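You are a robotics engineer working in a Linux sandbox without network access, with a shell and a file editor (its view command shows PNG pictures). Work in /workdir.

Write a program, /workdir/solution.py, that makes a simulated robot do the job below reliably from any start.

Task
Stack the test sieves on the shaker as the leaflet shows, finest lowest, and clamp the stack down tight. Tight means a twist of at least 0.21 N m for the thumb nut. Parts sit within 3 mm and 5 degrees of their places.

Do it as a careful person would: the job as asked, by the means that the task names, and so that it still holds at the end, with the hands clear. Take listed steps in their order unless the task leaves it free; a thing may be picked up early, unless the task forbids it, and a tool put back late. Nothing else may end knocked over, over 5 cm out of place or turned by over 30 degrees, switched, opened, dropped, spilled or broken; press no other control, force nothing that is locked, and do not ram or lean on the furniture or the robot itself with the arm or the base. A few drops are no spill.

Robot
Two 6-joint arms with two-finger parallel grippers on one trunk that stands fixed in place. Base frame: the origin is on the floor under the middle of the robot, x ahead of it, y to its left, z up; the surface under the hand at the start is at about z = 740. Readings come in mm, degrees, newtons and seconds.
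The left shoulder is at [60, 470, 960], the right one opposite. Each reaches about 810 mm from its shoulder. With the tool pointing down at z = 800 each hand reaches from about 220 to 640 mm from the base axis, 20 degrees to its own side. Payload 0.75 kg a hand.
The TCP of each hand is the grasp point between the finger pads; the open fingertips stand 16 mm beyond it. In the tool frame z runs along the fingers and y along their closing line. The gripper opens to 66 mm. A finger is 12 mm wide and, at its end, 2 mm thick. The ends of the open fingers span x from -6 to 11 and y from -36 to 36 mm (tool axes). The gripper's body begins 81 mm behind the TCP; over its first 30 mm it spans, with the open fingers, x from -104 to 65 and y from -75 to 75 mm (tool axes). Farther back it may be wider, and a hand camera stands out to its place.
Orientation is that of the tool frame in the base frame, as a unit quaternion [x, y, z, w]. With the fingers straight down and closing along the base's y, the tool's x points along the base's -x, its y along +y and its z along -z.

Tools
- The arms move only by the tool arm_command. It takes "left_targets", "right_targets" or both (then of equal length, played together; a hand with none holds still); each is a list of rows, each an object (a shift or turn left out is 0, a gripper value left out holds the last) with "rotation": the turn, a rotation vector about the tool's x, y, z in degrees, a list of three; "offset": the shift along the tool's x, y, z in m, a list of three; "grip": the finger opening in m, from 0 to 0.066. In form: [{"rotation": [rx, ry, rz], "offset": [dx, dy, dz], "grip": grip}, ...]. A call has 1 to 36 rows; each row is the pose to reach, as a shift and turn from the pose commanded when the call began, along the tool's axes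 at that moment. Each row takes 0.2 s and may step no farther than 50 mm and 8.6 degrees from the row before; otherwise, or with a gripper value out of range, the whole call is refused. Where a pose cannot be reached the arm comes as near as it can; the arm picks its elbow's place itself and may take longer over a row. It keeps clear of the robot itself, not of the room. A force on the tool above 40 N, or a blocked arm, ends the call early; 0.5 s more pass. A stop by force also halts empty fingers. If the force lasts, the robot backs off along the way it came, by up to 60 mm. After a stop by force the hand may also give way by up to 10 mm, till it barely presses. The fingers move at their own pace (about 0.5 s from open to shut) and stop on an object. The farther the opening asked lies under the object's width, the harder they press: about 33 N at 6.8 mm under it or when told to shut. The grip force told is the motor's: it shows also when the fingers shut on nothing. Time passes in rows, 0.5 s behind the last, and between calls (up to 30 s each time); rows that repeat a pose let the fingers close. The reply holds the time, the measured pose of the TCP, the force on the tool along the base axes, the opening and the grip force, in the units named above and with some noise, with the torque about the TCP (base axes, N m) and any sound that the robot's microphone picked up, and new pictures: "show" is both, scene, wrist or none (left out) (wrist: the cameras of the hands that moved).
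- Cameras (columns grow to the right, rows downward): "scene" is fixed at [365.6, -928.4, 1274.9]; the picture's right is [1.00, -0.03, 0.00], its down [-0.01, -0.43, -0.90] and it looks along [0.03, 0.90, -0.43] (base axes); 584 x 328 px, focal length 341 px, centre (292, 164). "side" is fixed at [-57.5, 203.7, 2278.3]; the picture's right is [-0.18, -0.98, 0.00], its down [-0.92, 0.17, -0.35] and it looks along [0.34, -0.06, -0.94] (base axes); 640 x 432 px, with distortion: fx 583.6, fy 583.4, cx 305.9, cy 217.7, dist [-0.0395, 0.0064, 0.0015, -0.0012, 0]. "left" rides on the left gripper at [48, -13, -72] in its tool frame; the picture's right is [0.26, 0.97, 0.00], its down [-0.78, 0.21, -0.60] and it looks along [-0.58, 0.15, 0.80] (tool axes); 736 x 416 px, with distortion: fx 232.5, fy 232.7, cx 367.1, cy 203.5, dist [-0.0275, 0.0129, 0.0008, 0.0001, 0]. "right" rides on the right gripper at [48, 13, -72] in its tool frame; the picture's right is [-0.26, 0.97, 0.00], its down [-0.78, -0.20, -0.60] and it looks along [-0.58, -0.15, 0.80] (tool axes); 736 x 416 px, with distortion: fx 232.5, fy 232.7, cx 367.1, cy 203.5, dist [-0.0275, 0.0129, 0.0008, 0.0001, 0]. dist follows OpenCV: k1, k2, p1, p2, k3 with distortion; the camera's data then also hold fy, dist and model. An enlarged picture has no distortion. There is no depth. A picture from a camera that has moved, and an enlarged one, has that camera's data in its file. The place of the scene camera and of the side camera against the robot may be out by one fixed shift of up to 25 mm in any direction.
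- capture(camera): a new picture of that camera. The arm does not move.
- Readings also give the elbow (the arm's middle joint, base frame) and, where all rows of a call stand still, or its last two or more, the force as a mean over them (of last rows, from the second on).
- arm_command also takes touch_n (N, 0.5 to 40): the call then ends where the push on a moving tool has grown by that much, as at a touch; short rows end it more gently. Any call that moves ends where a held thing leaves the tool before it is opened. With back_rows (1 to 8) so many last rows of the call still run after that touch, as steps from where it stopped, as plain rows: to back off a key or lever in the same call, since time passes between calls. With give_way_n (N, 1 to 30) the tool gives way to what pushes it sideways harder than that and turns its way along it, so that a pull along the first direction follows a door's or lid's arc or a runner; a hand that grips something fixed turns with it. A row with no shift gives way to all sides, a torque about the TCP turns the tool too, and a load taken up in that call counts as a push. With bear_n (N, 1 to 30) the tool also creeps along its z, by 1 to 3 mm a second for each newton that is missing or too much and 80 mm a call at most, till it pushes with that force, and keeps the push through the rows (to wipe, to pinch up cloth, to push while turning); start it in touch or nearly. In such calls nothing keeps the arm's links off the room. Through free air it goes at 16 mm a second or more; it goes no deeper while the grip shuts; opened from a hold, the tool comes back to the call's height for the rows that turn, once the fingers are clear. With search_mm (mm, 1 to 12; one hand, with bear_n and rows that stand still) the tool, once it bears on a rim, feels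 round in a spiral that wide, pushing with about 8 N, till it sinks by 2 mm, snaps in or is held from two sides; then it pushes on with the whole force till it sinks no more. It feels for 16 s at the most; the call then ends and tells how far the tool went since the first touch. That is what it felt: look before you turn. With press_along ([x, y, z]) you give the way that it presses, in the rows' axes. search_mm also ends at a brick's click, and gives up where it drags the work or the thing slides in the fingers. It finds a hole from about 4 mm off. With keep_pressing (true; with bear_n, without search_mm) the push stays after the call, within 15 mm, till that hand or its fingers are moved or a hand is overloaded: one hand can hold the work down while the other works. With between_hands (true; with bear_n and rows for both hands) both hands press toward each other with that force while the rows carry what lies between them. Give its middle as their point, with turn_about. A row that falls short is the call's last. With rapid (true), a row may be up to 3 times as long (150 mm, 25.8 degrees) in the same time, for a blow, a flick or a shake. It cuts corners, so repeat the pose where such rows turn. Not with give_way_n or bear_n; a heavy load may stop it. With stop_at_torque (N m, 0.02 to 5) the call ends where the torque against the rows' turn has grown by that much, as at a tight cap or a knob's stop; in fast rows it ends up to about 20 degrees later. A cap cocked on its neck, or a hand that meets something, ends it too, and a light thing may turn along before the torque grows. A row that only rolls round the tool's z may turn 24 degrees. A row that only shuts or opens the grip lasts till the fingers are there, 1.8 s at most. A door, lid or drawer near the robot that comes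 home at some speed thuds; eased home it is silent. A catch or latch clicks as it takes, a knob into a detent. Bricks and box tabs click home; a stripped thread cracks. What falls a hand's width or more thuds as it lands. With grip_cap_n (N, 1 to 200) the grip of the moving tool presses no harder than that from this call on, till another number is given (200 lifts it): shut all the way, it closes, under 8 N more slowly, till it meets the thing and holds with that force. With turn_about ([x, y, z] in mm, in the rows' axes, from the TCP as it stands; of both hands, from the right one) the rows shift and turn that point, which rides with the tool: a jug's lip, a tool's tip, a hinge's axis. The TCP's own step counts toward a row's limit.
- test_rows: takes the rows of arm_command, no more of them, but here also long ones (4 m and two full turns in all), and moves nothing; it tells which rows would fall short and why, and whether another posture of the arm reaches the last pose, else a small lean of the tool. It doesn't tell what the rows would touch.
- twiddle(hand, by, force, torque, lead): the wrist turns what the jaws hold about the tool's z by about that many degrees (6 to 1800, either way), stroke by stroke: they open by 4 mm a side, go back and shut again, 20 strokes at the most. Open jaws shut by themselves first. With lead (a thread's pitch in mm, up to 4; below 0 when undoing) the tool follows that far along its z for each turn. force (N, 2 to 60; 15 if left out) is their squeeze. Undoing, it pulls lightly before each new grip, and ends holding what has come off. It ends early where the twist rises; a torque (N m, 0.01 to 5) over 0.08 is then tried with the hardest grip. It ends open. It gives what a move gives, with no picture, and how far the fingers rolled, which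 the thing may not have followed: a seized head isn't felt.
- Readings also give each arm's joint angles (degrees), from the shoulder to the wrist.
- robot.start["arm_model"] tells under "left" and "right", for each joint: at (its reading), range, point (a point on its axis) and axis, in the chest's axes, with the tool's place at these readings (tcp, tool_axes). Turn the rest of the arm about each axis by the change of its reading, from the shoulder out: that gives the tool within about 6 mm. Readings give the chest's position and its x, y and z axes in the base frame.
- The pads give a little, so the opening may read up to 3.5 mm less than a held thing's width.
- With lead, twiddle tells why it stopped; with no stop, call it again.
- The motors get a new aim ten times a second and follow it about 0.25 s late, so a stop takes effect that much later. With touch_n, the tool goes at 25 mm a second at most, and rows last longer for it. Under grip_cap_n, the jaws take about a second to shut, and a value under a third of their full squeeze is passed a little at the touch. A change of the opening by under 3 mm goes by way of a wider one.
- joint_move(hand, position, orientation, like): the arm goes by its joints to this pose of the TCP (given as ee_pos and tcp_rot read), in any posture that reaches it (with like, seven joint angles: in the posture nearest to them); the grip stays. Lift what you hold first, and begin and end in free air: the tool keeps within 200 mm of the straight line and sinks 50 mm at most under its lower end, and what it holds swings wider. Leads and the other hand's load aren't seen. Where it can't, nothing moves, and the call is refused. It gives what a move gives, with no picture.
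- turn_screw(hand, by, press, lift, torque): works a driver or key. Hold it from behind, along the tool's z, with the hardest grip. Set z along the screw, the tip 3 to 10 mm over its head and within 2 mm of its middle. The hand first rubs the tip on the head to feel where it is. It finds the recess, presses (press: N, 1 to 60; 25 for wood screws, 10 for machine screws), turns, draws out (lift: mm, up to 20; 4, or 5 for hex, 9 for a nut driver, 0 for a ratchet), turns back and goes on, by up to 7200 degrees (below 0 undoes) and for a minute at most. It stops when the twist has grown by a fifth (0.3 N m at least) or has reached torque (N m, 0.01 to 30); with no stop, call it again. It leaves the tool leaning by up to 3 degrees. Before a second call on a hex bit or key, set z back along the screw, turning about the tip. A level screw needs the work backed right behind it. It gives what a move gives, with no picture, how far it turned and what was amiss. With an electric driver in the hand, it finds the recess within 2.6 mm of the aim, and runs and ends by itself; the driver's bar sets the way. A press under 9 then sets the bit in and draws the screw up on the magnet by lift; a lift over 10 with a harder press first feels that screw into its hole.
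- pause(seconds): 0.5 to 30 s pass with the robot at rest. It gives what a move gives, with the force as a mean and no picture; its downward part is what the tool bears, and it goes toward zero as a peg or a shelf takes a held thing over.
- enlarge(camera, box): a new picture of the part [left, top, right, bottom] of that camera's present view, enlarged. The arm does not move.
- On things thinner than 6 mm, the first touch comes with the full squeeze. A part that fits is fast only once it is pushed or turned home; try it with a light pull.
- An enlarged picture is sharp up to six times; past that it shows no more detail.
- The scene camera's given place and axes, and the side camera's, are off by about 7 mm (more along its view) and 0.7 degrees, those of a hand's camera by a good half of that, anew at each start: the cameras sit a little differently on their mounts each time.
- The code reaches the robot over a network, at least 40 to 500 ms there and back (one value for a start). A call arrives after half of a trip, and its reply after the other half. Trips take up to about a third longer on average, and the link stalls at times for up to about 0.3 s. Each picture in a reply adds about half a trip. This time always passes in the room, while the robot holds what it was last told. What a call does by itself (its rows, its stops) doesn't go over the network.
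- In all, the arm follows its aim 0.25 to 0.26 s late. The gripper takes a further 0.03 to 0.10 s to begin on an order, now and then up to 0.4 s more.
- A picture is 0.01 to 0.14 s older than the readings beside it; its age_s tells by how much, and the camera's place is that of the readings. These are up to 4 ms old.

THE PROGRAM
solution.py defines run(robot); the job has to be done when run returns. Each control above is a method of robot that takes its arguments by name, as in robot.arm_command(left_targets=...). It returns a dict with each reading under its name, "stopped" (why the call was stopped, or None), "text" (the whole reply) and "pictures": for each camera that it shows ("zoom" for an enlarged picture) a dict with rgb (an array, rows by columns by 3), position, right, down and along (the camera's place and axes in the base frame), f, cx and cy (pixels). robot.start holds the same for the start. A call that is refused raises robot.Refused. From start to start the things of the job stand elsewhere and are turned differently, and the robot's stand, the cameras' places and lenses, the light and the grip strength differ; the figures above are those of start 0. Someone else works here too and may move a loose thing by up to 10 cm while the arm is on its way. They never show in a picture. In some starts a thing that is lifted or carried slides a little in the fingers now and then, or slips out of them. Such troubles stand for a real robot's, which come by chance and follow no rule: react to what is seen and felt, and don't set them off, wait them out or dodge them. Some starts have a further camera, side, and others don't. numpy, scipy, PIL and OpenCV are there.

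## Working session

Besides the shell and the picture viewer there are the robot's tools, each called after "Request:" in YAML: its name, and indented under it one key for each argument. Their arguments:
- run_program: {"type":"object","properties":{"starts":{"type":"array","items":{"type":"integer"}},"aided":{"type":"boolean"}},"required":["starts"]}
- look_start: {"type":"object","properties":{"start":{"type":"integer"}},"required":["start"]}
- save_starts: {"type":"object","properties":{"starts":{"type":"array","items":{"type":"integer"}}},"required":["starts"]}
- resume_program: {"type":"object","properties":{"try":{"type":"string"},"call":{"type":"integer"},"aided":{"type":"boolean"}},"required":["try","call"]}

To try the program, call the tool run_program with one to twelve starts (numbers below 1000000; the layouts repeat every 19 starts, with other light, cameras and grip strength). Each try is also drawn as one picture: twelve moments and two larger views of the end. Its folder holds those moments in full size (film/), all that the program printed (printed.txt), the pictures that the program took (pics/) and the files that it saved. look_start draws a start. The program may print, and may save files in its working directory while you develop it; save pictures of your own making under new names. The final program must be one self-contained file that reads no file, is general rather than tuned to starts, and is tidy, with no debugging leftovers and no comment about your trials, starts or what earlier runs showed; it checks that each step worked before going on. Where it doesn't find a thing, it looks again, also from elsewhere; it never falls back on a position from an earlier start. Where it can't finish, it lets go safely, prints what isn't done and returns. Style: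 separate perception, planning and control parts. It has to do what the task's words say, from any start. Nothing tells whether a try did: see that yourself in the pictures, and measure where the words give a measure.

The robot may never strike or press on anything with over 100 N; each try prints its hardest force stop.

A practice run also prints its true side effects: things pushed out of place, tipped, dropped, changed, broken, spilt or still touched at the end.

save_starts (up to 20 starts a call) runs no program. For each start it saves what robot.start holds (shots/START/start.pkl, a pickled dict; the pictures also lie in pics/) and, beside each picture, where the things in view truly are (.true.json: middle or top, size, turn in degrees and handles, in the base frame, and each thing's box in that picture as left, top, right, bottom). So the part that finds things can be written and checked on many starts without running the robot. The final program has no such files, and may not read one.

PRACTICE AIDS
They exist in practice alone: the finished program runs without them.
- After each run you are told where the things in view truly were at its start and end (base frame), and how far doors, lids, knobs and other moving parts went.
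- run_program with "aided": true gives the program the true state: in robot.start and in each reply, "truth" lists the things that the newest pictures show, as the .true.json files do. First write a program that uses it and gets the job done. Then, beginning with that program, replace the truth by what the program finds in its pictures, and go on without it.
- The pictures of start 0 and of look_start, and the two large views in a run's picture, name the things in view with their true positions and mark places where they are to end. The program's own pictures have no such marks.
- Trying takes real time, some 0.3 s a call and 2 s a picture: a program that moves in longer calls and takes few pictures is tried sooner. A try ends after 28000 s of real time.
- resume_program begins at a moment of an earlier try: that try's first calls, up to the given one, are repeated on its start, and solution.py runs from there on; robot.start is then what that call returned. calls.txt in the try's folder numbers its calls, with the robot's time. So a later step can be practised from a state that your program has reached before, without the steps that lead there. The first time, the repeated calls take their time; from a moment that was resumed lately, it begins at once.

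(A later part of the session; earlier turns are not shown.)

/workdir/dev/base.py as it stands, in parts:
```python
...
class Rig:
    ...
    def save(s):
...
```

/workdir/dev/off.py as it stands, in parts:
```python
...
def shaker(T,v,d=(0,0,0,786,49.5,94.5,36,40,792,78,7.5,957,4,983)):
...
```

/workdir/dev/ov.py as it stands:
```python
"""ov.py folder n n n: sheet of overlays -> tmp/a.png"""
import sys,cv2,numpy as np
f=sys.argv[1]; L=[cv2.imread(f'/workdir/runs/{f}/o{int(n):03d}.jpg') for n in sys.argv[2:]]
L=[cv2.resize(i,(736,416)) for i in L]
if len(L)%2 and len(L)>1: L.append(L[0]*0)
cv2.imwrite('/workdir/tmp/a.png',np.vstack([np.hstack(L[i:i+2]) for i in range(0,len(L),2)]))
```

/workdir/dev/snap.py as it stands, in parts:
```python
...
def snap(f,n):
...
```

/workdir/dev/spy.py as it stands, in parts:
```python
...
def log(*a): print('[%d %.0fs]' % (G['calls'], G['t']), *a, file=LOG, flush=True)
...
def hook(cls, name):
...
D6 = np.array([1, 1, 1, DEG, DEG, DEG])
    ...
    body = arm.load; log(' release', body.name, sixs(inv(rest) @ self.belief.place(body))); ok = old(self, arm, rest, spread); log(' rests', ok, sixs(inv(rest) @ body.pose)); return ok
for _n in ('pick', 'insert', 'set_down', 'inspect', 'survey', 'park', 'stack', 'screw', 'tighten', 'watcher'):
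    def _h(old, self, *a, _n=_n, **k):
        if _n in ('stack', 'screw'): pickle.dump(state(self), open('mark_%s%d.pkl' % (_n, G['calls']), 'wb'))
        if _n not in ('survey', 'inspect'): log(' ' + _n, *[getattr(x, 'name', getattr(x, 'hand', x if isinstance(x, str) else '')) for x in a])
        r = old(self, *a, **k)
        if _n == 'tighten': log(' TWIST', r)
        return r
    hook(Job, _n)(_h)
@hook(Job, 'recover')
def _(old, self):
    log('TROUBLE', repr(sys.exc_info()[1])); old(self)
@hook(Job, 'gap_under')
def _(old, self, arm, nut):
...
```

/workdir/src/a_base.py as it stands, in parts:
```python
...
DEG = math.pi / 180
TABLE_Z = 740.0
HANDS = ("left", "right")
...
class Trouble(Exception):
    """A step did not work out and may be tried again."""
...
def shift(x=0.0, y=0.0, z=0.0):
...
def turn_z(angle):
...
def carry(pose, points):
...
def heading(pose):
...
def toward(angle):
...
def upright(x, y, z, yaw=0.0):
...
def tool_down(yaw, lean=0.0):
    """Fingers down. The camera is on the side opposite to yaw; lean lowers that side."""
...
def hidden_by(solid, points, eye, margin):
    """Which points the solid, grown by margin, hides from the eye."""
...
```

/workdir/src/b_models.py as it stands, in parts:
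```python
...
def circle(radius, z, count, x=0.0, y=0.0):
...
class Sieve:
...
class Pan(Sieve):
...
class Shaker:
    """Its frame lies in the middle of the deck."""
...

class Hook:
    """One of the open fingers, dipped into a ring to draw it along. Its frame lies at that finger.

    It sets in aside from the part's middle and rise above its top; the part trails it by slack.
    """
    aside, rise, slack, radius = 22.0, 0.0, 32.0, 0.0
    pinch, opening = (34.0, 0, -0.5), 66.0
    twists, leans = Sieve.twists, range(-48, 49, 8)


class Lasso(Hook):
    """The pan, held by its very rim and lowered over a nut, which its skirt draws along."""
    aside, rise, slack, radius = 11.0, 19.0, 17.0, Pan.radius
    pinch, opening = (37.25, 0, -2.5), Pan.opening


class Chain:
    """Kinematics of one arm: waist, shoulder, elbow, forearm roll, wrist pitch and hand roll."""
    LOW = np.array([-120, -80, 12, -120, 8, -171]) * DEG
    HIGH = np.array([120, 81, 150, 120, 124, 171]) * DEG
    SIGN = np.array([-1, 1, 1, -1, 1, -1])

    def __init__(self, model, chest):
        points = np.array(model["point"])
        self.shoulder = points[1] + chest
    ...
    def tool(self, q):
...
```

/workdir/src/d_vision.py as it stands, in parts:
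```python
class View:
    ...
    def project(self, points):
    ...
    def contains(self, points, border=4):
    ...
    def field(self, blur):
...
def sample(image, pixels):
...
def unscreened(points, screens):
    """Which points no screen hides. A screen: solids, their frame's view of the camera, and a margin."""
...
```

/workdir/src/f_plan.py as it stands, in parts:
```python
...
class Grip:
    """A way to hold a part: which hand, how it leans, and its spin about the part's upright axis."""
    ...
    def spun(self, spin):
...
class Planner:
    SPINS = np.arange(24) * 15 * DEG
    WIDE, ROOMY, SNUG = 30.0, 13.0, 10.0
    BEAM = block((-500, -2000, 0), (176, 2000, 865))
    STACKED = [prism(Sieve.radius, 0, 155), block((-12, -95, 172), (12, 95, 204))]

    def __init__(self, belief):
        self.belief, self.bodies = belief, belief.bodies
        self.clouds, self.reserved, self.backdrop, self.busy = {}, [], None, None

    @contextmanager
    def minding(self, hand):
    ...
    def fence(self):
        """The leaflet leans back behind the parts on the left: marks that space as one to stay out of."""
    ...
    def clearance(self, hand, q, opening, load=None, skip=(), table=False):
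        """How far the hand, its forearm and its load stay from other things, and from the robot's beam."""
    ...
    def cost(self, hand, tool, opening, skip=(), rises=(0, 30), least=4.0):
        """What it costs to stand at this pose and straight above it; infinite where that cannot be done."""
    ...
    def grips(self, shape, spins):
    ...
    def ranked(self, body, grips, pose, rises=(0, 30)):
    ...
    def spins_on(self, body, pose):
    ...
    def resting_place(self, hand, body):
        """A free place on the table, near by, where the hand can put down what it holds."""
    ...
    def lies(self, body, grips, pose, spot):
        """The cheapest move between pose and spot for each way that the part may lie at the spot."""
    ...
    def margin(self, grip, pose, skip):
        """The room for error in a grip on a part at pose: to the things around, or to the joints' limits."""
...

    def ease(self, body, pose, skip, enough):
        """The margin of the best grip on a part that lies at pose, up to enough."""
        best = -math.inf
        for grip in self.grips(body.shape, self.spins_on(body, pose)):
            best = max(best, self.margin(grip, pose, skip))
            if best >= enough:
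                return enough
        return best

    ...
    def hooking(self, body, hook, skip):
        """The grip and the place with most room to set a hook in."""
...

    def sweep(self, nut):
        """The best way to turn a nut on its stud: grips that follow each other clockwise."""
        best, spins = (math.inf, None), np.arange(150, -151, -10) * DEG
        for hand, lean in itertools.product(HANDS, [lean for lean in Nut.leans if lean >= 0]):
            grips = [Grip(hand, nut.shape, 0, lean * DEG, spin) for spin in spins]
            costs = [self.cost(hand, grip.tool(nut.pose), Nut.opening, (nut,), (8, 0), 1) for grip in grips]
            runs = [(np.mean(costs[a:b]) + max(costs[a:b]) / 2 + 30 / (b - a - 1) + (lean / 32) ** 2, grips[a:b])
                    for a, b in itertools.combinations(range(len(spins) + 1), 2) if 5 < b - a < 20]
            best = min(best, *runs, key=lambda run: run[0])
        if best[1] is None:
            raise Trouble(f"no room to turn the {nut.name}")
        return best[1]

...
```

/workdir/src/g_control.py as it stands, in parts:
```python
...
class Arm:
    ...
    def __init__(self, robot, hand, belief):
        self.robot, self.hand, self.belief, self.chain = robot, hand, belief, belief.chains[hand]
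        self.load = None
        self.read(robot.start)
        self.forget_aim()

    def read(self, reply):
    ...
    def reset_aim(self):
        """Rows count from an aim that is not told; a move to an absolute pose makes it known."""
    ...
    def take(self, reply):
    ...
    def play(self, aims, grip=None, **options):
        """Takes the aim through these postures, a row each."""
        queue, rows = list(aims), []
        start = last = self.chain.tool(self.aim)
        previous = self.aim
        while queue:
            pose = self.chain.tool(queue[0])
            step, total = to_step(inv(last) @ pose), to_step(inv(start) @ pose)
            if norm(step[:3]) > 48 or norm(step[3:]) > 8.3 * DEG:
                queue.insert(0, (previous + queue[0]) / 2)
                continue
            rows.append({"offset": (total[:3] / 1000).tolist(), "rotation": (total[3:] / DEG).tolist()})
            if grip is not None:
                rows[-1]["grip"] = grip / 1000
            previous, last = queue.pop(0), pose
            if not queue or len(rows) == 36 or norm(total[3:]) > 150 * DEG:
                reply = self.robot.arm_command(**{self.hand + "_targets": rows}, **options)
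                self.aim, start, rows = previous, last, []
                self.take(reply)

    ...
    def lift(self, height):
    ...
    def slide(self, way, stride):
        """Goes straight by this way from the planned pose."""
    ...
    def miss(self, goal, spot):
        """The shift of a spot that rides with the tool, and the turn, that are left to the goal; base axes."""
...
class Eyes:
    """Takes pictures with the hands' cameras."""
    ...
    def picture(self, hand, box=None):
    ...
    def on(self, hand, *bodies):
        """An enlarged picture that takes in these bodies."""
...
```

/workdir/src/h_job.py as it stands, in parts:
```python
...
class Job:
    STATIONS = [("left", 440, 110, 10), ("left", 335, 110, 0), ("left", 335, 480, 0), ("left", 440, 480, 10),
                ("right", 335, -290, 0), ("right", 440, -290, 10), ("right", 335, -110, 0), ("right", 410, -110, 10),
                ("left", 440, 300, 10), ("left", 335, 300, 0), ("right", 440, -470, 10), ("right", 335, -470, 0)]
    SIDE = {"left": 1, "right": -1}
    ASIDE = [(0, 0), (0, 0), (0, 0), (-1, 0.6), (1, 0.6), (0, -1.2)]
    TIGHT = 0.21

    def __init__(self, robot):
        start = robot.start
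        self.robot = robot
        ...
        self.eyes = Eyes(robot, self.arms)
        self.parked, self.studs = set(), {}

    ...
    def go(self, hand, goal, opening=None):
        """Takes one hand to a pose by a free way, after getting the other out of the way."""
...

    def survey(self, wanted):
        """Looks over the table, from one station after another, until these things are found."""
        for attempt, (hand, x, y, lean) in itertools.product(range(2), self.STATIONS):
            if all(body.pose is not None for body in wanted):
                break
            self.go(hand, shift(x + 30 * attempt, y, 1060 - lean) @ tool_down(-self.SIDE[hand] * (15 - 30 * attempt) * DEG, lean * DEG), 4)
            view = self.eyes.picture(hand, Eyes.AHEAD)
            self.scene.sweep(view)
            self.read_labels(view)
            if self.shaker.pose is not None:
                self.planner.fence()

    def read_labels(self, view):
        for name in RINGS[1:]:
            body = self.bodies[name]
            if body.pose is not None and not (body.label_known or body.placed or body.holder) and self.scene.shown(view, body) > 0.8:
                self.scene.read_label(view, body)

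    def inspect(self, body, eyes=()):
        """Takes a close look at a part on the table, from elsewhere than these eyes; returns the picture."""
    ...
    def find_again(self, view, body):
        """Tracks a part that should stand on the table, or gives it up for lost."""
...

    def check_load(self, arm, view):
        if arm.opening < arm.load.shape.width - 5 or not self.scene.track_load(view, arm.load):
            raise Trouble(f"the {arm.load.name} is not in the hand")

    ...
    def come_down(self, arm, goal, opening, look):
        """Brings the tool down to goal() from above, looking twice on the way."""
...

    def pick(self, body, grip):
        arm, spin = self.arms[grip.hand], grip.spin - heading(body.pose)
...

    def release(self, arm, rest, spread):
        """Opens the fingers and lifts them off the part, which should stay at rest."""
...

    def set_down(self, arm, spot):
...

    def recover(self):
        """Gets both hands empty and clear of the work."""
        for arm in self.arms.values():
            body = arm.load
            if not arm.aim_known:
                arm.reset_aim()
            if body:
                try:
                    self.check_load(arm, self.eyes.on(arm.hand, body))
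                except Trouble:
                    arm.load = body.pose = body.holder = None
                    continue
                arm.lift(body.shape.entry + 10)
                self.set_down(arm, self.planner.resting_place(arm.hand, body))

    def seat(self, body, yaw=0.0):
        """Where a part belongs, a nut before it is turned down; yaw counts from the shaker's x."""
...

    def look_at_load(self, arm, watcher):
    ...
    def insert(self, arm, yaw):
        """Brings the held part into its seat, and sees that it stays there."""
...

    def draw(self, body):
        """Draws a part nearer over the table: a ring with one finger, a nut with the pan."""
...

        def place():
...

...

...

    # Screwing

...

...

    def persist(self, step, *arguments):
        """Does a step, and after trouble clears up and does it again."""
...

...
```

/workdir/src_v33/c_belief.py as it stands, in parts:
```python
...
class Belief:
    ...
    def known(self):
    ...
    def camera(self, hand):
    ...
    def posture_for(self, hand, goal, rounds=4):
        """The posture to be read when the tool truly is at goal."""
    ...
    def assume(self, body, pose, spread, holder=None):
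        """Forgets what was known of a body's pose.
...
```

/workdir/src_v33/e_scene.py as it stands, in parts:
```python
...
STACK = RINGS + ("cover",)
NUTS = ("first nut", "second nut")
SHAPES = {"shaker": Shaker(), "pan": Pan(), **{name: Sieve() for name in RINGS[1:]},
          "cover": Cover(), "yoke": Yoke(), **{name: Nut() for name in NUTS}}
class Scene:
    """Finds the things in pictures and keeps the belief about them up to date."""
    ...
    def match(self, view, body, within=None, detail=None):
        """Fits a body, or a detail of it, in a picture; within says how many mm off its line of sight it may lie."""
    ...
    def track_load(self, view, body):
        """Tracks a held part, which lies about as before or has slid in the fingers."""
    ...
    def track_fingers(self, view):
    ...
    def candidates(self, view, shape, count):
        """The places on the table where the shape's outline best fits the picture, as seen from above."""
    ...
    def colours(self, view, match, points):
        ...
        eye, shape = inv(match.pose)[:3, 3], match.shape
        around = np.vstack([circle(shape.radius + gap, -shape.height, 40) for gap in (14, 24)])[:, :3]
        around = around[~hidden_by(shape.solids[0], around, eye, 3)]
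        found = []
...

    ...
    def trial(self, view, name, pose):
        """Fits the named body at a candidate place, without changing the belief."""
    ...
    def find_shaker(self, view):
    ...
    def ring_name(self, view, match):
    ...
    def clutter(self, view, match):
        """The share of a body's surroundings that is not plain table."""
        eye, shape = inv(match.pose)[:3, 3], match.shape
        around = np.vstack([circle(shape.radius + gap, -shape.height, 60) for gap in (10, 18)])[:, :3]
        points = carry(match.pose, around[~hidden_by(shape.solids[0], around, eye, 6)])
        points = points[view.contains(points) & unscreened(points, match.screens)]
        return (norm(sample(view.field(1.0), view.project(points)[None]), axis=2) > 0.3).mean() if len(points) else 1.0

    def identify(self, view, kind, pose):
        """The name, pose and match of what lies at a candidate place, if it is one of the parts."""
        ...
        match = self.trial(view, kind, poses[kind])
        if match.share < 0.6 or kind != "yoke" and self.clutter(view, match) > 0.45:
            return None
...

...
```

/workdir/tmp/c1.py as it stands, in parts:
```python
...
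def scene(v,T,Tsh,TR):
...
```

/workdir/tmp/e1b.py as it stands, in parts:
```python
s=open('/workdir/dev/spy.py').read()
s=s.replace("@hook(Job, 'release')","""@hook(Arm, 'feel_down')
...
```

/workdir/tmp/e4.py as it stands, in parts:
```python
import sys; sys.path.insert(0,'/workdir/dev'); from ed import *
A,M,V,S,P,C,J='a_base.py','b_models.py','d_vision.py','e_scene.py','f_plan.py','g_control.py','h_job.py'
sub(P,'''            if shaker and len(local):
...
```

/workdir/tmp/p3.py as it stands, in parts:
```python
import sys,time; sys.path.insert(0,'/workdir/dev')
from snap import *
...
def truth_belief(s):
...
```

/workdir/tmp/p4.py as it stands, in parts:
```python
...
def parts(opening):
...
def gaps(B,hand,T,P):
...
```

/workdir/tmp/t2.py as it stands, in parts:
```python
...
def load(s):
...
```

```bash
cd /workdir && cat > tmp/r10.py <<'E'
import sys,time; sys.path.insert(0,'/workdir/tmp')
from p3 import *
B=truth_belief(0); P=Planner(B); P.fence(); b=B.bodies[NUTS[0]]
for y in (130,153,170,190):
    pose=upright(614,y,758)
    R=sorted([(P.margin(g,pose,(b,)),g.lean/DEG,g.spin/DEG) for g in P.grips(b.shape,P.SPINS)],reverse=True)[:3]; print(y,np.round(R,1).tolist())
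    g=Grip('left',b.shape,0,R[0][1]*DEG,R[0][2]*DEG); sys.path.insert(0,'/workdir/tmp'); import p4; print(p4.gaps(B,'left',g.tool(pose),p4.parts(50)))
B=truth_belief(14); P=Planner(B); P.fence(); b=B.bodies['black']
m,g,point=P.hooking(b,Hook,(b,)); print(m,g.lean/DEG,g.spin/DEG,g.twist/DEG,point)
for a in range(90,200,15):
    print(a,[round(P.margin(g,shift(*point+l*toward(a*DEG)),(b,)),1) for l in (10,20,35,50)],[round(P.ease(b,upright(*(point+(l-32)*toward(a*DEG))[:2],764),(b,),25),1) for l in (20,35,50)])
E
python tmp/r10.py
```

```text
130 [[0.7, -24.0, 195.0], [0.0, -24.0, 180.0], [-0.0, 16.0, 315.0]]
({'limit': np.float64(2.657637967987128), 'rail': np.float64(25.61094813313396), 'bracket': np.float64(33.36372407789668), 'cam': np.float64(55.39198237510789), 'body': np.float64(16.315528294047212), 'fing': np.float64(1.7926512724291115), 'fore': np.float64(1.6249307760456304)}, array([ 0.66,  1.4 ,  0.41, -0.37,  1.1 , -2.09]))
153 [[3.6, 16.0, 330.0], [1.4, -32.0, 90.0], [1.4, 36.0, 270.0]]
({'limit': np.float64(17.263751348890096), 'rail': np.float64(48.824748625120606), 'bracket': np.float64(91.31705576447519), 'cam': np.float64(26.4054017685105), 'body': np.float64(12.080354518747928), 'fing': np.float64(4.093875482536191), 'fore': np.float64(8.68591667531183)}, array([ 0.52,  1.31,  0.54,  0.  ,  1.01, -0.  ]))
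170 [[7.8, 16.0, 345.0], [4.2, -40.0, 90.0], [4.2, 30.0, 270.0]]
({'limit': np.float64(23.801654957400146), 'rail': np.float64(48.824748625120606), 'bracket': np.float64(91.31705576447519), 'cam': np.float64(25.241985197122247), 'body': np.float64(17.19793531076739), 'fing': np.float64(8.397418179743), 'fore': np.float64(9.655744018755087)}, array([ 0.52,  1.28,  0.62, -0.08,  0.98,  0.29]))
190 [[5.9, 24.0, 270.0], [5.7, 8.0, 330.0], [5.1, -24.0, 90.0]]
({'limit': np.float64(9.437058496357082), 'rail': np.float64(46.213249231825046), 'bracket': np.float64(90.51022243004661), 'cam': np.float64(57.891517085202224), 'body': np.float64(66.29389130271659), 'fing': np.float64(5.945223857894916), 'fore': np.float64(98.63660809479535)}, array([ 0.34,  1.36,  0.48,  0.43,  1.19, -1.36]))
9.776664737672377 -36.417628938123286 75.30357247452116 90.0 [676.71 105.96 764.  ]
90 [np.float64(9.8), np.float64(9.8), np.float64(2.1), np.float64(-0.9)] [np.float64(-4.8), np.float64(6.7), np.float64(9.2)]
105 [np.float64(7.2), np.float64(6.3), np.float64(5.4), np.float64(-6.0)] [np.float64(-8.2), np.float64(7.5), np.float64(6.8)]
120 [np.float64(6.3), np.float64(5.7), np.float64(2.8), np.float64(-0.6)] [np.float64(-8.2), np.float64(8.1), np.float64(5.6)]
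135 [np.float64(6.3), np.float64(2.8), np.float64(-0.6), np.float64(-4.1)] [np.float64(-5.7), np.float64(8.5), np.float64(4.6)]
150 [np.float64(6.3), np.float64(2.8), np.float64(-2.7), np.float64(-7.6)] [np.float64(-5.4), np.float64(8.6), np.float64(3.5)]
165 [np.float64(6.1), np.float64(2.3), np.float64(-4.1), np.float64(-8.8)] [np.float64(-5.1), np.float64(8.5), np.float64(3.5)]
180 [np.float64(5.7), np.float64(1.6), np.float64(-4.1), np.float64(-10.5)] [np.float64(-3.5), np.float64(8.1), np.float64(3.5)]
195 [np.float64(5.7), np.float64(0.7), np.float64(-6.0), np.float64(-7.6)] [np.float64(-2.6), np.float64(7.5), np.float64(3.5)]
```

```bash
cd /workdir && cat > tmp/r11.py <<'E'
import sys,time; sys.path.insert(0,'/workdir/tmp')
from p3 import *
B=truth_belief(14); P=Planner(B); P.fence(); b=B.bodies['black']
ys=np.arange(70,300,20); print('   ',ys)
for x in (655,666,678):
    print(x,np.array([P.ease(b,upright(x,y,764),(b,),30) for y in ys]).round().astype(int),flush=True)
for x in (660,678):
    r=[]
    for y in ys[:8]:
        b.pose=upright(x,y,764)
        try: m,g,p=P.hooking(b,Hook,(b,)); r.append((round(m),round(g.lean/DEG),round(g.spin/DEG)))
        except Trouble: r.append(None)
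    print(x,r,flush=True)
E
time python tmp/r11.py
```

```text
    [ 70  90 110 130 150 170 190 210 230 250 270 290]
655 [-3  4  3  6  8  2  6 12 12 15 16 18]
666 [-8 -2  6  6 11  5  9 10 15 17 18 20]
678 [-10  -8   6   6   9   6  11  11  14  15  17  23]
660 [(6, 34, 69), (10, -37, 75), (13, -33, 81), (16, 31, 90), (17, -33, 90), (11, 32, 101), (11, -24, 45), (15, -31, -95)]
678 [(7, -36, 69), (11, -35, 77), (14, -36, 84), (16, 31, 91), (12, 23, 90), (13, -33, 104), (11, -30, 52), (14, 28, 61)]
real	0m41.596s
user	0m41.448s
sys	0m0.047s
```

```bash
cd /workdir && cat > tmp/e5.py <<'E'
import sys; sys.path.insert(0,'/workdir/dev'); from ed import *
A,M,V,S,P,C,J='a_base.py','b_models.py','d_vision.py','e_scene.py','f_plan.py','g_control.py','h_job.py'
cut(M,"class Hook:","class Chain:",'''class Hook:
    """A wide, shallow grip on a far ring: one finger goes into it, and draws it to the other.

    Its frame lies at that finger, aside from the part's middle and rise above its top.
    """
    aside, rise, radius, swerve = 24.0, 0.0, 0.0, 20
    pinch, opening = (34.0, 0, -1.5), 66.0
    twists, leans = Sieve.twists, range(-48, 49, 8)


class Lasso(Hook):
    """The pan, held by its very rim and lowered over a far nut, which its skirt draws along."""
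    aside, rise, radius, swerve, slack = 11.0, 19.0, Pan.radius, 90, 17.0
    pinch, opening = (37.25, 0, -2.5), Pan.opening


''')
sub(P,"    WIDE, ROOMY, SNUG = 30.0, 13.0, 10.0\n","    WIDE, ROOMY = 30.0, 12.0\n")
cut(P,"    def ease(self","    def sweep(self, nut)",'''    def loose(self):
        return [body for body in self.belief.known() if body.name != "shaker" and not body.placed]

    def ease(self, body, pose, enough=ROOMY):
        """The margin, up to enough, of the best grip on a part that lies alone at pose when the stack is built."""
        best, skip, self.reserved = -math.inf, self.loose(), self.STACKED
        for grip in self.grips(body.shape, self.spins_on(body, pose)):
            best = max(best, self.margin(grip, pose, skip))
            if best >= enough:
                break
        self.reserved = []
        return min(best, enough)

    def removal(self, body):
        """A move that takes a part to a free place at the front, if it can be gripped well where it is."""
        picks = [(cost, grip) for cost, grip in self.ranked(body, self.grips(body.shape, self.spins_on(body, body.pose)), body.pose)
                 if self.margin(grip, body.pose, (body,)) >= self.ROOMY][:8]
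        if not picks:
            return None
        shoulder, front = self.belief.chains[picks[0][1].hand].shoulder[:2], self.bodies["shaker"].pose[0, 3]
        spots = self.spots(body, lambda place: max(480, norm(place - shoulder)) + 3 * max(0, place[0] - front))
        moves = [(move.cost + crowding, move) for spot, crowding in itertools.islice(spots, 5)
                 for move in self.lies(body, picks, body.pose, spot).values()]
        if not moves:
            raise Trouble(f"no free place for the {body.name}")
        return min(moves, key=lambda pair: pair[0])[1]

    def lane(self, radius, start, end, skip):
        """How far a disc that slides over the table stays from other things."""
        ring = circle(radius, TABLE_Z + 12, 36)[:, :3]
        return self.gap(np.vstack([ring + point * (1, 1, 0) for point in np.linspace(start, end, 8)]), skip)

    def hooking(self, body, hook, skip):
        """The margin, the grip and the place of the roomiest way to set a hook or a lasso in."""
        def setting(grip, angles):
            side, swerve, lean = np.clip(angles, (-720, -hook.swerve, -52), (720, hook.swerve, 52)) * DEG
            point = body.pose[:3, 3] + hook.aside * toward(side) + (0, 0, hook.rise)
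            grip = Grip(grip.hand, hook, grip.twist, lean, side + swerve)
            margin = max(self.margin(grip, shift(*point), skip), -99)
            return min(margin, 3 * self.lane(hook.radius, point, point, skip)) if margin > 0 else margin, grip, point

        seeds = [(grip, np.array([side, grip.spin, grip.lean]) / DEG) for side in self.SPINS
                 for grip in self.grips(hook, np.linspace(-1, 1, 2 + hook.swerve // 25) * hook.swerve * DEG)]
        found = []
        for grip, angles in sorted(seeds, key=lambda seed: -setting(*seed)[0])[:6]:
            simplex = angles - np.r_[np.zeros((1, 3)), np.diag((10, 8, 3) * np.sign(angles + 0.1))]
            found.append(setting(grip, minimize(lambda x: -setting(grip, x)[0], angles, method="Nelder-Mead",
                                                options={"initial_simplex": simplex, "maxfev": 80}).x))
        best = max(found, key=lambda option: option[0])
        if best[0] < 3:
            raise Trouble(f"the {body.name} lies out of reach")
        return best

    def drag(self, nut):
        """How to draw a nut out with the lasso: its grip, where it sets in, its way, and the parts in that way."""
        loose = self.loose()
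        margin, grip, point = self.hooking(nut, Lasso, loose)
        options = []
        for length, angle in itertools.product(range(50, 171, 20), np.linspace(90, 270, 37) * DEG):
            way = length * toward(angle)
            gap = self.lane(Lasso.radius, point, point + way, loose)
            room = min(margin, 3 * gap, *(self.margin(grip, shift(*point + share * way), loose) for share in (0.2, 0.45, 0.7, 1)))
            if room > min(margin - 3, 8):
                others = [part for part in loose if part is not nut and part.name != "pan" and
                          norm(np.linspace(point, point + way, 9) - part.pose[:3, 3], axis=1).min() < Lasso.radius + part.shape.radius + 10]
                end = upright(*(point + way - Lasso.slack * toward(angle))[:2], nut.pose[2, 3])
                score = room + min(gap, 10) / 2 - length / 30 - way[0] / 10 - 2 * len(others) + self.ease(nut, end, 20)
                options.append((score, way, others))
        if not options:
            raise Trouble(f"no free way to draw the {nut.name} out")
        return grip, shift(*point), *max(options, key=lambda option: option[0])[1:]

''')
cut(J,"    def pick(self","    def release(",'''    def pick(self, body, grip, aside=np.zeros(3)):
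        """Grips a part and lifts it; a hook sets in aside from the part's middle."""
        arm, spin = self.arms[grip.hand], grip.spin - heading(body.pose)
        self.come_down(arm, lambda: shift(*aside) @ grip.spun(heading(body.pose) + spin).tool(body.pose), grip.shape.opening,
                       lambda: self.find_again(self.eyes.on(arm.hand, body), body))
        arm.grip(0)
        arm.load, body.placed = body, False
        drawn = aside * (1, 1, 0) + (grip.shape.pinch[0] - body.shape.pinch[0]) * toward(grip.spin)
        self.belief.assume(body, inv(arm.tool()) @ shift(*drawn) @ body.pose,
                           np.array((1.2, 1.2, 0.8, 1.5, 1.5, 0.7)) * (1 + norm(drawn) / 15), arm.hand)
        arm.lift(22)
        self.check_load(arm, self.eyes.on(arm.hand, body))

''')
cut(J,"    def draw(self","    # Screwing",'''    def move_away(self, body):
        """Takes a part to a free place at the front, and tells whether an ordinary grip could."""
        move = self.planner.removal(body)
        if move:
            yaw = heading(body.pose) + move.turn
            self.pick(body, move.grip)
            self.set_down(self.arms[move.grip.hand], move.spot @ turn_z(yaw))
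        return bool(move)

    def hook_out(self, ring):
        _, grip, point = self.planner.hooking(ring, Hook, (ring,))
        self.pick(ring, grip, point - ring.pose[:3, 3])
        self.set_down(self.arms[grip.hand], self.planner.resting_place(grip.hand, ring))

    def lasso_out(self, nut):
        pan = self.bodies["pan"]
        self.inspect(nut)
        grip, start, way, others = self.planner.drag(nut)
        if pan.placed or not all(self.move_away(part) for part in others):
            raise Trouble(f"the {nut.name} cannot be drawn out")
        aside = start[:3, 3] - nut.pose[:3, 3]
        arm, yaw = self.take(pan, start, [(0.0, grip)])
        self.come_down(arm, lambda: upright(*nut.pose[:3, 3] + aside, yaw) @ inv(pan.pose), None,
                       lambda: self.look_at_load(arm, None))
        arm.slide(way, 8.0)
        nut.pose = shift(*(aside + way * (1 - Lasso.slack / norm(way)))[:2]) @ nut.pose
        arm.slide(-8 * way / norm(way), 8.0)
        arm.lift(35)
        self.set_down(arm, self.planner.resting_place(arm.hand, pan))
        nut.pose = None

    def fetch(self, body):
        """Sees to it that a part lies where it can be gripped at any stage of the job."""
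        for _ in range(4):
            self.survey([body])
            if self.planner.ease(body, body.pose) >= Planner.ROOMY:
                return
            if not self.move_away(body):
                (self.lasso_out if body.name in NUTS else self.hook_out)(body)
        raise Trouble(f"the {body.name} does not come within reach")

''')
E
python tmp/e5.py; cat > tmp/r9.py <<'E'
import sys,time; sys.path.insert(0,'/workdir/tmp')
from p3 import *
for s in map(int,sys.argv[1:]) if len(sys.argv)>1 else range(19):
    B=truth_belief(s); P=Planner(B); P.fence(); t=time.time()
    for n in STACK+NUTS:
        b=B.bodies[n]; e=P.ease(b,b.pose,20)
        if e<20: print(s,n,b.pose[:2,3],'ease %.1f'%e,flush=True)
        if e>=P.ROOMY: continue
        m=P.removal(b)
        if m: print('   removal',m.grip.hand,round(m.grip.lean/DEG),round(m.grip.spin/DEG),'cost %.1f'%m.cost,m.spot[:2,3]); b.pose=m.spot; continue
        t1=time.time(); hook=Lasso if n in NUTS else Hook; way=oth=None
        if hook is Hook: _,g,p=P.hooking(b,Hook,(b,)); st=shift(*p)
        else: g,st,way,oth=P.drag(b); oth=[o.name for o in oth]
        q=B.posture_for(g.hand,g.tool(st))
        print('   hook',g.hand,'tw %.0f lean %.0f spin %.0f'%(g.twist/DEG,g.lean/DEG,g.spin/DEG),st[:3,3]-b.pose[:3,3],way,oth,'gap %.1f room %.1f'%(P.clearance(g.hand,q,hook.opening,skip=(b,B.bodies['pan'])),B.chains[g.hand].room(q)/DEG),'%.1fs'%(time.time()-t1),flush=True)
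        if hook is Lasso:
            for o in oth: m=P.removal(B.bodies[o]); print('     away',o,m.spot[:2,3],m.cost); B.bodies[o].pose=m.spot
            m=P.move(B.bodies['pan'],st,[(0.,g)]); print('     pan',m.grip.hand,round(m.grip.lean/DEG),round(m.grip.spin/DEG),'cost %.1f'%m.cost,m.spot if m.spot is None else m.spot[:2,3])
            b.pose=shift(*(st[:3,3]-b.pose[:3,3]+way*(1-hook.slack/norm(way)))[:2])@b.pose; print('     ->',b.pose[:2,3],P.ease(b,b.pose,25))
        else: b.pose=shift(0,0,-500)@b.pose
E
time python tmp/r9.py
```

```text
0 first nut [621.  72.] ease -5.5
   hook left tw 90 lean -36 spin 39 [-6.91  8.56 19.  ] [  0. 170.   0.] ['yellow'] gap 21.0 room 8.2 5.9s
     away yellow [305. 430.] 0.05095888688546178
     pan left -36 240 cost 1.2 None
     -> [614.09 233.56] 23.256068499392267
6 first nut [602.  30.] ease -10.6
   hook left tw 90 lean -40 spin 39 [ 9.11  6.16 19.  ] [  0. 170.   0.] [] gap 17.0 room 4.9 5.3s
     pan left -40 105 cost 1.6 None
     -> [611.11 189.16] 21.250628904493908
11 first nut [644.  54.] ease -2.0
   hook left tw -90 lean 39 spin 57 [-9.26  5.93 19.  ] [-44.   164.21   0.  ] ['yellow'] gap 14.0 room 6.5 6.4s
     away yellow [305. 261.] 0.0005532623509639716
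     pan left 39 15 cost 1.6 None
     -> [595.14 207.72] 24.5789123204154
12 first nut [594.  59.] ease -14.3
   hook left tw -90 lean 32 spin 45 [11.  0. 19.] [  0. 150.   0.] [] gap 18.3 room 6.0 4.5s
     pan left 32 30 cost 1.1 None
     -> [605. 192.] 20.73730898163228
13 black [ 720. -169.] ease 15.9
14 black [678.  84.] ease -10.4
   hook left tw 90 lean -36 spin 75 [-1.78 23.93  0.  ] None None gap 9.4 room 2.7 1.5s
17 black [667. -60.] ease 7.6
   hook right tw -90 lean -44 spin 294 [  4.42 -23.59   0.  ] None None gap 15.5 room 4.4 1.1s
17 second nut [666.  78.] ease -19.6
   hook left tw 90 lean -43 spin 45 [-7.73  7.83 19.  ] [  0. 170.   0.] ['yellow'] gap 11.6 room 3.3 3.8s
     away yellow [355. 345.] 0.0003766597841686406
     pan left -43 165 cost 1.8 None
     -> [658.27 238.83] 21.446406656614254
real	0m41.361s
user	0m39.473s
sys	0m0.102s
```

```bash
cd /workdir && grep -E "look|adopt|FAIL" runs/033_start3/log.txt | head -40; python dev/ov.py 033_start3 1 5 6 7 8 11
```

```text
[5 8s]   look 1 left [160   0 576 235]
[5 8s]     adopt shaker [494.82  37.76 785.5 ] sc 0.80
[5 8s]     adopt yellow [620.82 181.62 764.  ] sc 0.74
[5 8s]     adopt black [ 528.82 -169.87  764.  ] sc 0.60
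[7 13s]   look 2 left [160   0 576 235]
[7 13s]     adopt blue [359.57 172.66 764.  ] sc 0.72
[7 13s]     adopt purple [ 376.98 -151.22  764.01] sc 0.62
[7 13s]     adopt pan [515.73 365.82 764.  ] sc 0.61
[7 13s]     adopt first nut [359.91  48.51 758.  ] sc 0.62
[7 13s]     adopt second nut [333.15 -47.43 758.  ] sc 0.70
[9 20s]   look 3 left [160   0 576 235]
[9 20s]     adopt red [343.8  412.14 764.04] sc 0.75
[11 24s]   look 4 left [160   0 576 235]
[11 24s]     adopt cover [469.17 503.56 767.  ] sc 0.88
[14 30s]   look 5 right [160   0 576 235]
[14 30s]     adopt orange [ 423.   -315.26  764.01] sc 0.65
[16 34s]   look 6 right [160   0 576 235]
[16 34s]     adopt yoke [ 595.67 -385.37  754.  ] sc 0.84
[18 39s]   look 7 right [160   0 576 235]
[18 39s]     track shaker FAIL sup 0.98 sh 0.18 sc 0.78 [ 4.46 -0.71  0.96 -0.27 -0.1   0.11]
[20 41s]   look 8 right [160   0 576 235]
[23 47s]   look 9 left [160   0 576 235]
[25 50s]   look 10 left [160   0 576 235]
[28 54s]   look 11 right [160   0 576 235]
[30 57s]   look 12 right [160   0 576 235]
```

View /workdir/tmp/a.png

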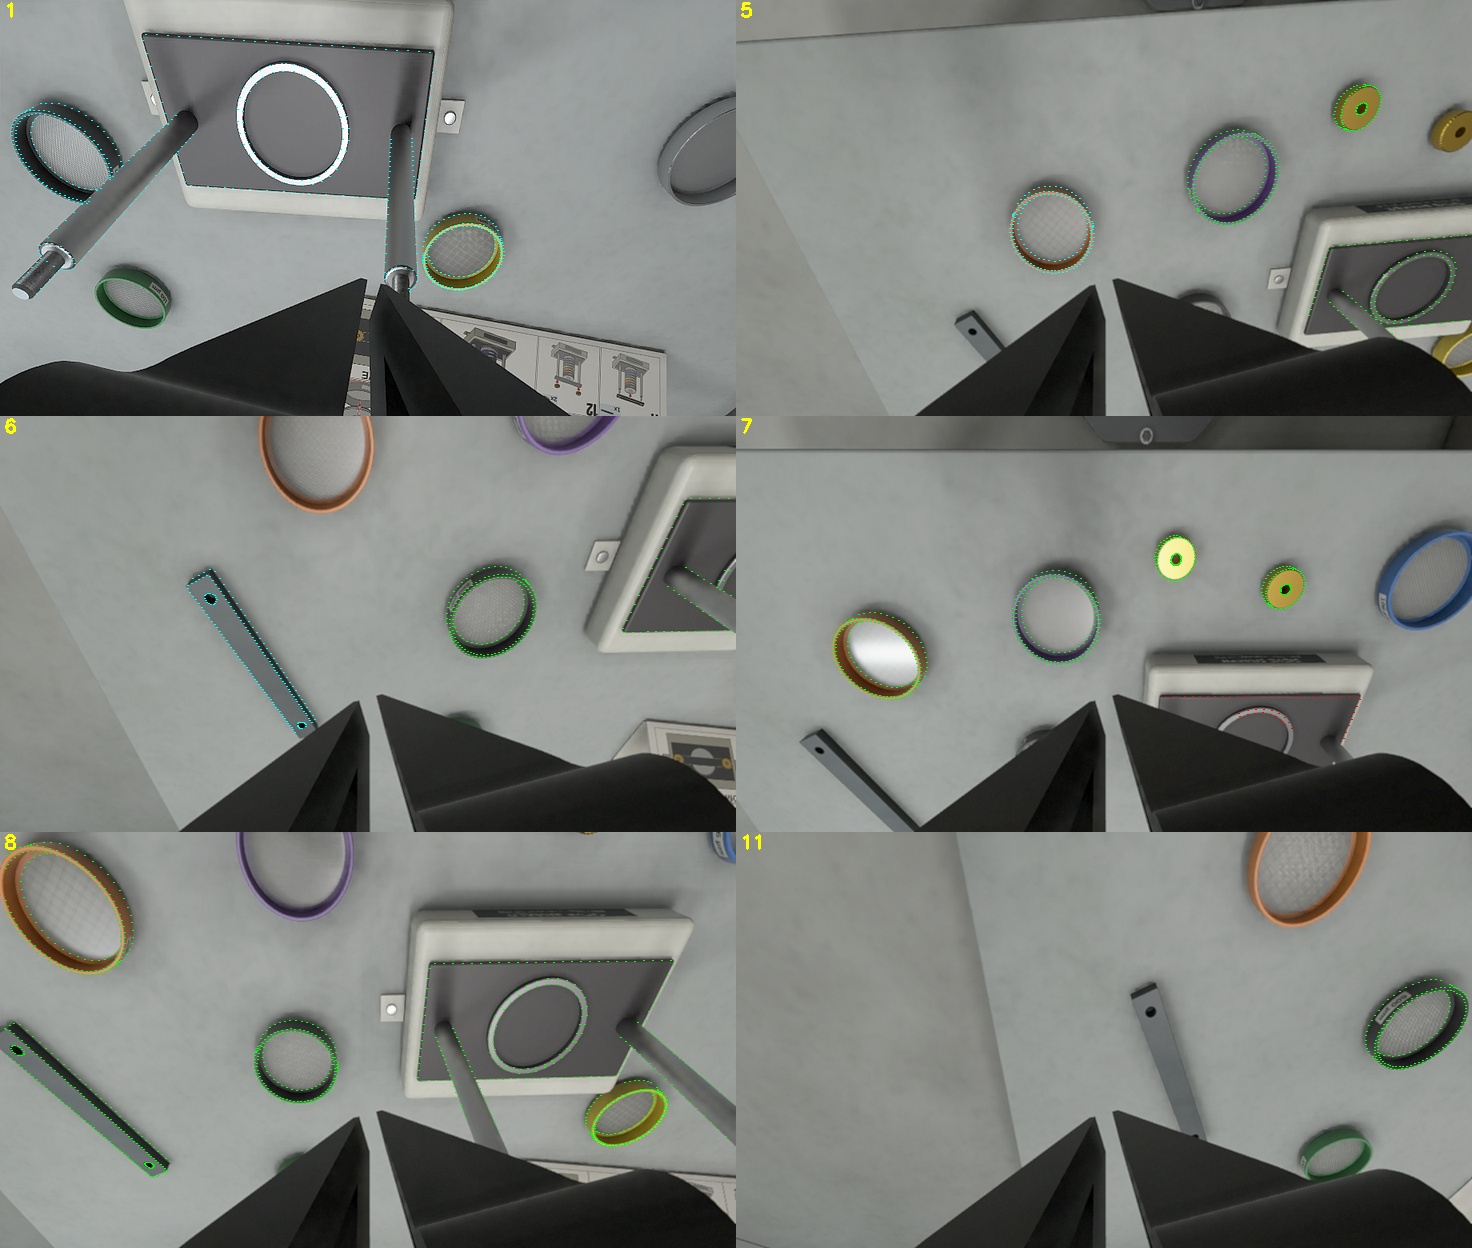

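```bash
cd /workdir && cat > tmp/r12.py <<'E'
import sys; sys.path.insert(0,'/workdir/dev')
from snap import *
for n in (1,11):
    v,B,d=snap('033_start3',n); S=Scene(B)
    if B.bodies['shaker'].pose is None: S.find_shaker(v)
    for pose in S.candidates(v,SHAPES['black'],12):
        m=S.trial(v,'black',pose); print(n,pose[:2,3],'sh %.2f sc %.2f sup %.2f clutter %.2f'%(m.share,m.score,m.support,S.clutter(v,m)),getattr(m,'surprise',0),S.ring_name(v,m) if m.score>0 else '',S.identify(v,'black',pose) is not None)
E
python tmp/r12.py
```

```text
1 [620. 182.] sh 1.00 sc 0.74 sup 0.93 clutter 0.35 0.25038317447603353 yellow True
1 [ 690. -188.] sh 0.94 sc 0.67 sup 0.98 clutter 0.46 0.11066865494879878 green False
1 [ 672. -170.] sh 0.95 sc 0.66 sup 0.98 clutter 0.46 4.209869444675648 green False
1 [ 516. -154.] sh 0.82 sc 0.60 sup 0.82 clutter 0.38 4.035430635536732 black True
1 [ 528. -172.] sh 0.82 sc 0.61 sup 0.85 clutter 0.38 0.5568647262565902 black True
1 [516. 352.] sh 0.56 sc 0.62 sup 0.86 clutter 0.00 2.651777066902073 pan False
11 [ 692. -186.] sh 0.46 sc 0.54 sup 0.83 clutter 0.47 4.08546660767463 green False
```

```bash
cd /workdir && cat > tmp/r13.py <<'E'
import sys,re,glob; sys.path.insert(0,'/workdir/dev')
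from snap import *
R=[]
for f in sorted(glob.glob('/workdir/runs/033_*')+glob.glob('/workdir/runs/028_*')):
    s=int(f.split('start')[1])%19; f=f.split('/')[-1]; T=np.array([t['centre'][:2] for t in json.load(open(f'/workdir/tmp/truth{s}.json'))])
    for l in open(f'/workdir/runs/{f}/log.txt'):
        if 'MOVE' in l: break
        m=re.search(r'look (\d+)',l)
        if not m: continue
        n=int(m.group(1)); v,B,d=snap(f,n); S=Scene(B)
        for k,b in B.bodies.items():
            if k!='shaker': b.pose=None
        if B.bodies['shaker'].pose is None and not S.find_shaker(v): continue
        for kind,cnt in (('black',12),(NUTS[0],5)):
          for pose in S.candidates(v,SHAPES[kind],cnt):
            m=S.trial(v,kind,pose)
            if m.share<.6 or m.score<(.42 if kind=='black' else .55): continue
            at=(B.camera(v.hand)@m.pose)[:2,3]; dd=norm(T-at,axis=1); true=dd[:9].min()<28 if kind=='black' else dd[10:].min()<25
            if not true and dd.min()<60: continue
            eye,shape=inv(m.pose)[:3,3],m.shape; row=[]
            for gaps,hid,thr in (((10,18),6,.3),((10,18),6,.45),((14,24),10,.3),((14,24),10,.45),((14,24),10,.55)):
                around=np.vstack([circle(shape.radius+g,-shape.height,60) for g in gaps])[:,:3]
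                p=carry(m.pose,around[~hidden_by(shape.solids[0],around,eye,hid)]); p=p[v.contains(p)&unscreened(p,m.screens)]
                row.append((norm(sample(v.field(1.0),v.project(p)[None]),axis=2)>thr).mean() if len(p) else 1)
            R.append([true,kind=='black',m.score,*row,s,n,*at])
R=np.array(R); np.save('/workdir/tmp/clut.npy',R)
for k in (1,0):
    t,f=R[(R[:,0]==1)&(R[:,1]==k)],R[(R[:,0]==0)&(R[:,1]==k)]; print(k,len(t),len(f)); print(np.percentile(t[:,2:8],[50,90,97,100],axis=0)); print(f[np.argsort(f[:,6])][:14])
E
time python tmp/r13.py
```

```text
1 510 8
[[0.63 0.22 0.07 0.1  0.01 0.  ]
 [0.72 0.41 0.19 0.23 0.12 0.05]
 [0.77 0.49 0.25 0.28 0.17 0.09]
 [0.8  0.6  0.38 0.38 0.25 0.17]]
[[  0.     1.     0.47   0.38   0.27   0.42   0.28   0.15  16.     1.   855.09 433.74]
 [  0.     1.     0.44   0.4    0.31   0.36   0.3    0.17   3.     4.   708.56  99.24]
 [  0.     1.     0.47   0.36   0.29   0.4    0.3    0.25  16.     1.   855.54 433.66]
 [  0.     1.     0.43   0.42   0.32   0.38   0.33   0.17   3.     4.   709.6   99.6 ]
 [  0.     1.     0.46   0.41   0.26   0.56   0.39   0.22  16.     9.   782.72 575.73]
 [  0.     1.     0.51   0.67   0.54   0.58   0.5    0.32   7.     1.   766.86 283.47]
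 [  0.     1.     0.43   0.77   0.69   0.82   0.52   0.41   7.     6.   773.4  212.53]
 [  0.     1.     0.43   0.82   0.68   0.78   0.63   0.48   9.     8.   697.2  278.98]]
0 111 3
[[0.72 0.14 0.03 0.03 0.   0.  ]
 [0.79 0.26 0.14 0.17 0.1  0.09]
 [0.82 0.3  0.24 0.23 0.16 0.11]
 [0.84 0.5  0.33 0.32 0.24 0.15]]
[[   0.      0.      0.64    0.12    0.07    0.09    0.      0.     10.     12.    455.48 -351.79]
 [   0.      0.      0.56    0.17    0.01    0.02    0.      0.     10.     17.    456.24 -349.78]
 [   0.      0.      0.59    0.21    0.03    0.07    0.      0.     10.     19.    457.15 -347.11]]
real	3m4.779s
user	2m55.671s
sys	0m5.243s
```

```bash
cd /workdir && cat > tmp/e6.py <<'E'
import sys; sys.path.insert(0,'/workdir/dev'); from ed import *
A,M,V,S,P,C,J='a_base.py','b_models.py','d_vision.py','e_scene.py','f_plan.py','g_control.py','h_job.py'
sub(S,'''for gap in (10, 18)])[:, :3]
        points = carry(match.pose, around[~hidden_by(shape.solids[0], around, eye, 6)])''','''for gap in (14, 24)])[:, :3]
        points = carry(match.pose, around[~hidden_by(shape.solids[0], around, eye, 10)])''')
sub(S,"axis=2) > 0.3).mean()","axis=2) > 0.45).mean()")
sub(S,"self.clutter(view, match) > 0.45","self.clutter(view, match) > 0.3")
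cut(J,"    def survey(self","    def read_labels",'''    def survey(self, wanted):
        """Looks over the table, from one station after another, until these things are found."""
        for (swing, farther), (hand, x, y, lean) in itertools.product(self.ROUNDS, self.STATIONS):
            if all(body.pose is not None for body in wanted):
                return
            pose = shift(x, y, 1060 - lean) @ tool_down(self.SIDE[hand] * swing * DEG, (lean + farther) * DEG)
            if self.planner.cost(hand, pose, 4, rises=(0,)) < math.inf:
                self.go(hand, pose, 4)
                view = self.eyes.picture(hand, Eyes.AHEAD)
                self.scene.sweep(view)
                self.read_labels(view)
                if self.shaker.pose is not None:
                    self.planner.fence()
        for body in wanted:
            if body.pose is None:
                raise Trouble(f"the {body.name} is not to be seen")

''')
sub(J,'''    SIDE = {''','''    ROUNDS = [(-15, 0), (15, 16), (-40, 8)]
    SIDE = {''')
sub(C,"        self.load = None\n        self.read(robot.start)","        self.load, self.shut = None, False\n        self.read(robot.start)")
sub(C,'''        queue, rows = list(aims), []
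''','''        queue, rows = list(aims), []
        self.shut = self.shut if grip is None else grip == 0
''')
cut(J,"    def recover(self","    def seat(",'''    def recover(self):
        """Gets both hands empty."""
        for arm in self.arms.values():
            body = arm.load
            if not arm.aim_known and arm.shut:
                arm.reset_aim()
            if body and not self.holds(arm, self.eyes.on(arm.hand, body)):
                arm.load = body.pose = body.holder = None
            if arm.load:
                arm.lift(body.shape.entry + 10)
                self.set_down(arm, self.planner.resting_place(arm.hand, body))
            elif arm.shut:
                arm.grip(min(arm.opening + 18, 66))
                arm.lift(30)

''')
sub(J,'''    def check_load(self, arm, view):
        if arm.opening < arm.load.shape.width - 5 or not self.scene.track_load(view, arm.load):
''','''    def holds(self, arm, view):
        return arm.opening > arm.load.shape.width - 5 and self.scene.track_load(view, arm.load)

    def check_load(self, arm, view):
        if not self.holds(arm, view):
''')
cut(J,"    def persist(self",None,'''    def persist(self, step, *arguments, tries=8):
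        """Does a step, and after trouble clears up and does it again."""
        for tries_left in reversed(range(tries)):
            try:
                self.recover()
                return step(*arguments)
            except (Trouble, self.robot.Refused, np.linalg.LinAlgError) as trouble:
                if not tries_left:
                    raise Trouble(str(trouble)) from trouble

    def begin(self):
        for hand in HANDS:
            self.scene.track_fingers(self.eyes.lenses[hand])
        self.persist(self.survey, self.bodies.values(), tries=2)
        for name in STACK + NUTS:
            self.persist(self.fetch, self.bodies[name])

    def build(self):
        for name in STACK + ("yoke",):
            self.persist(self.stack, self.bodies[name])

    def clamp(self):
        nuts = sorted((self.bodies[name] for name in NUTS), key=lambda nut: 0 if nut.pose is None else nut.pose[1, 3])
        self.studs = {nuts[0].name: -Shaker.span, nuts[1].name: Shaker.span}
        for nut in nuts:
            self.persist(self.stack, nut)
            self.persist(self.screw, nut)
            self.tight.add(nut.name)

    def undone(self):
        return ([f"{name} not in place" for name in STACK + ("yoke",) + NUTS if not self.bodies[name].placed]
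                + [f"{name} not tight" for name in NUTS if name not in self.tight])

    def run(self):
        try:
            self.begin()
            self.build()
            self.clamp()
            print("The sieves are stacked and clamped.")
        except Trouble as trouble:
            print(f"Not finished: {trouble}. Left: {', '.join(self.undone())}.")
        for hand in HANDS:
            try:
                self.persist(self.park, hand, tries=3)
            except Trouble as trouble:
                print(f"The {hand} hand is not clear: {trouble}.")


def run(robot):
    Job(robot).run()
''')
sub(J,"self.parked, self.studs = set(), {}","self.parked, self.tight, self.studs = set(), set(), {}")
sub('dev/spy.py','''@hook(Job, 'recover')
def _(old, self):
    log('TROUBLE', repr(sys.exc_info()[1])); old(self)
''','''@hook(Job, 'persist')
def _(old, self, step, *a, **k):
    def logged(*a):
        try: return step(*a)
        except Exception as e: log('TROUBLE', repr(e)); raise
    return old(self, logged, *a, **k)
@hook(Job, 'recover')
def _(old, self):
    try: old(self)
    except Exception as e: log('TROUBLE in recover', repr(e)); raise
@hook(Job, 'centre')
def _(old, self, arm):
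    off = lambda: (inv(self.shaker.pose) @ self.belief.place(arm.load))[:3, 3]
    a, n = off(), G['calls']; old(self, arm); log(' CENTRE', a, '->', off(), G['calls'] - n)
@hook(Planner, 'hooking')
def _(old, self, body, *a):
    m, g, p = r = old(self, body, *a); log('HOOK', body.name, g.hand, 'margin %.1f lean %.0f spin %.0f' % (m, g.lean / DEG, g.spin / DEG), p - body.pose[:3, 3]); return r
@hook(Planner, 'drag')
def _(old, self, body):
    r = old(self, body); log('DRAG', body.pose[:3, 3], r[2], [o.name for o in r[3]]); return r
@hook(Arm, 'slide')
def _(old, self, way, stride):
    goal = shift(*way) @ self.tool(); old(self, way, stride)
    if norm(way[:2]) > 1: log('  SLIDE', way, self.miss(goal, np.array([3, 0, 9.])) / D6, self.wrench)
''')
sub('dev/spy.py',"'stack', 'screw', 'tighten', 'watcher'):","'stack', 'screw', 'tighten', 'watcher', 'move_away', 'hook_out', 'lasso_out'):")
sub('dev/spy.py',"if _n in ('stack', 'screw'):","if _n in ('stack', 'screw', 'hook_out', 'lasso_out'):")
E
python tmp/e6.py; cat > dev/t_fetch.py <<'E'
def main(robot):
    job = Job(robot); job.begin()
    for n, b in job.bodies.items(): log('AT', n, b.pose[:3, 3])
E
python dev/build.py spy.py t_fetch.py
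```

```text
2107 lines
```

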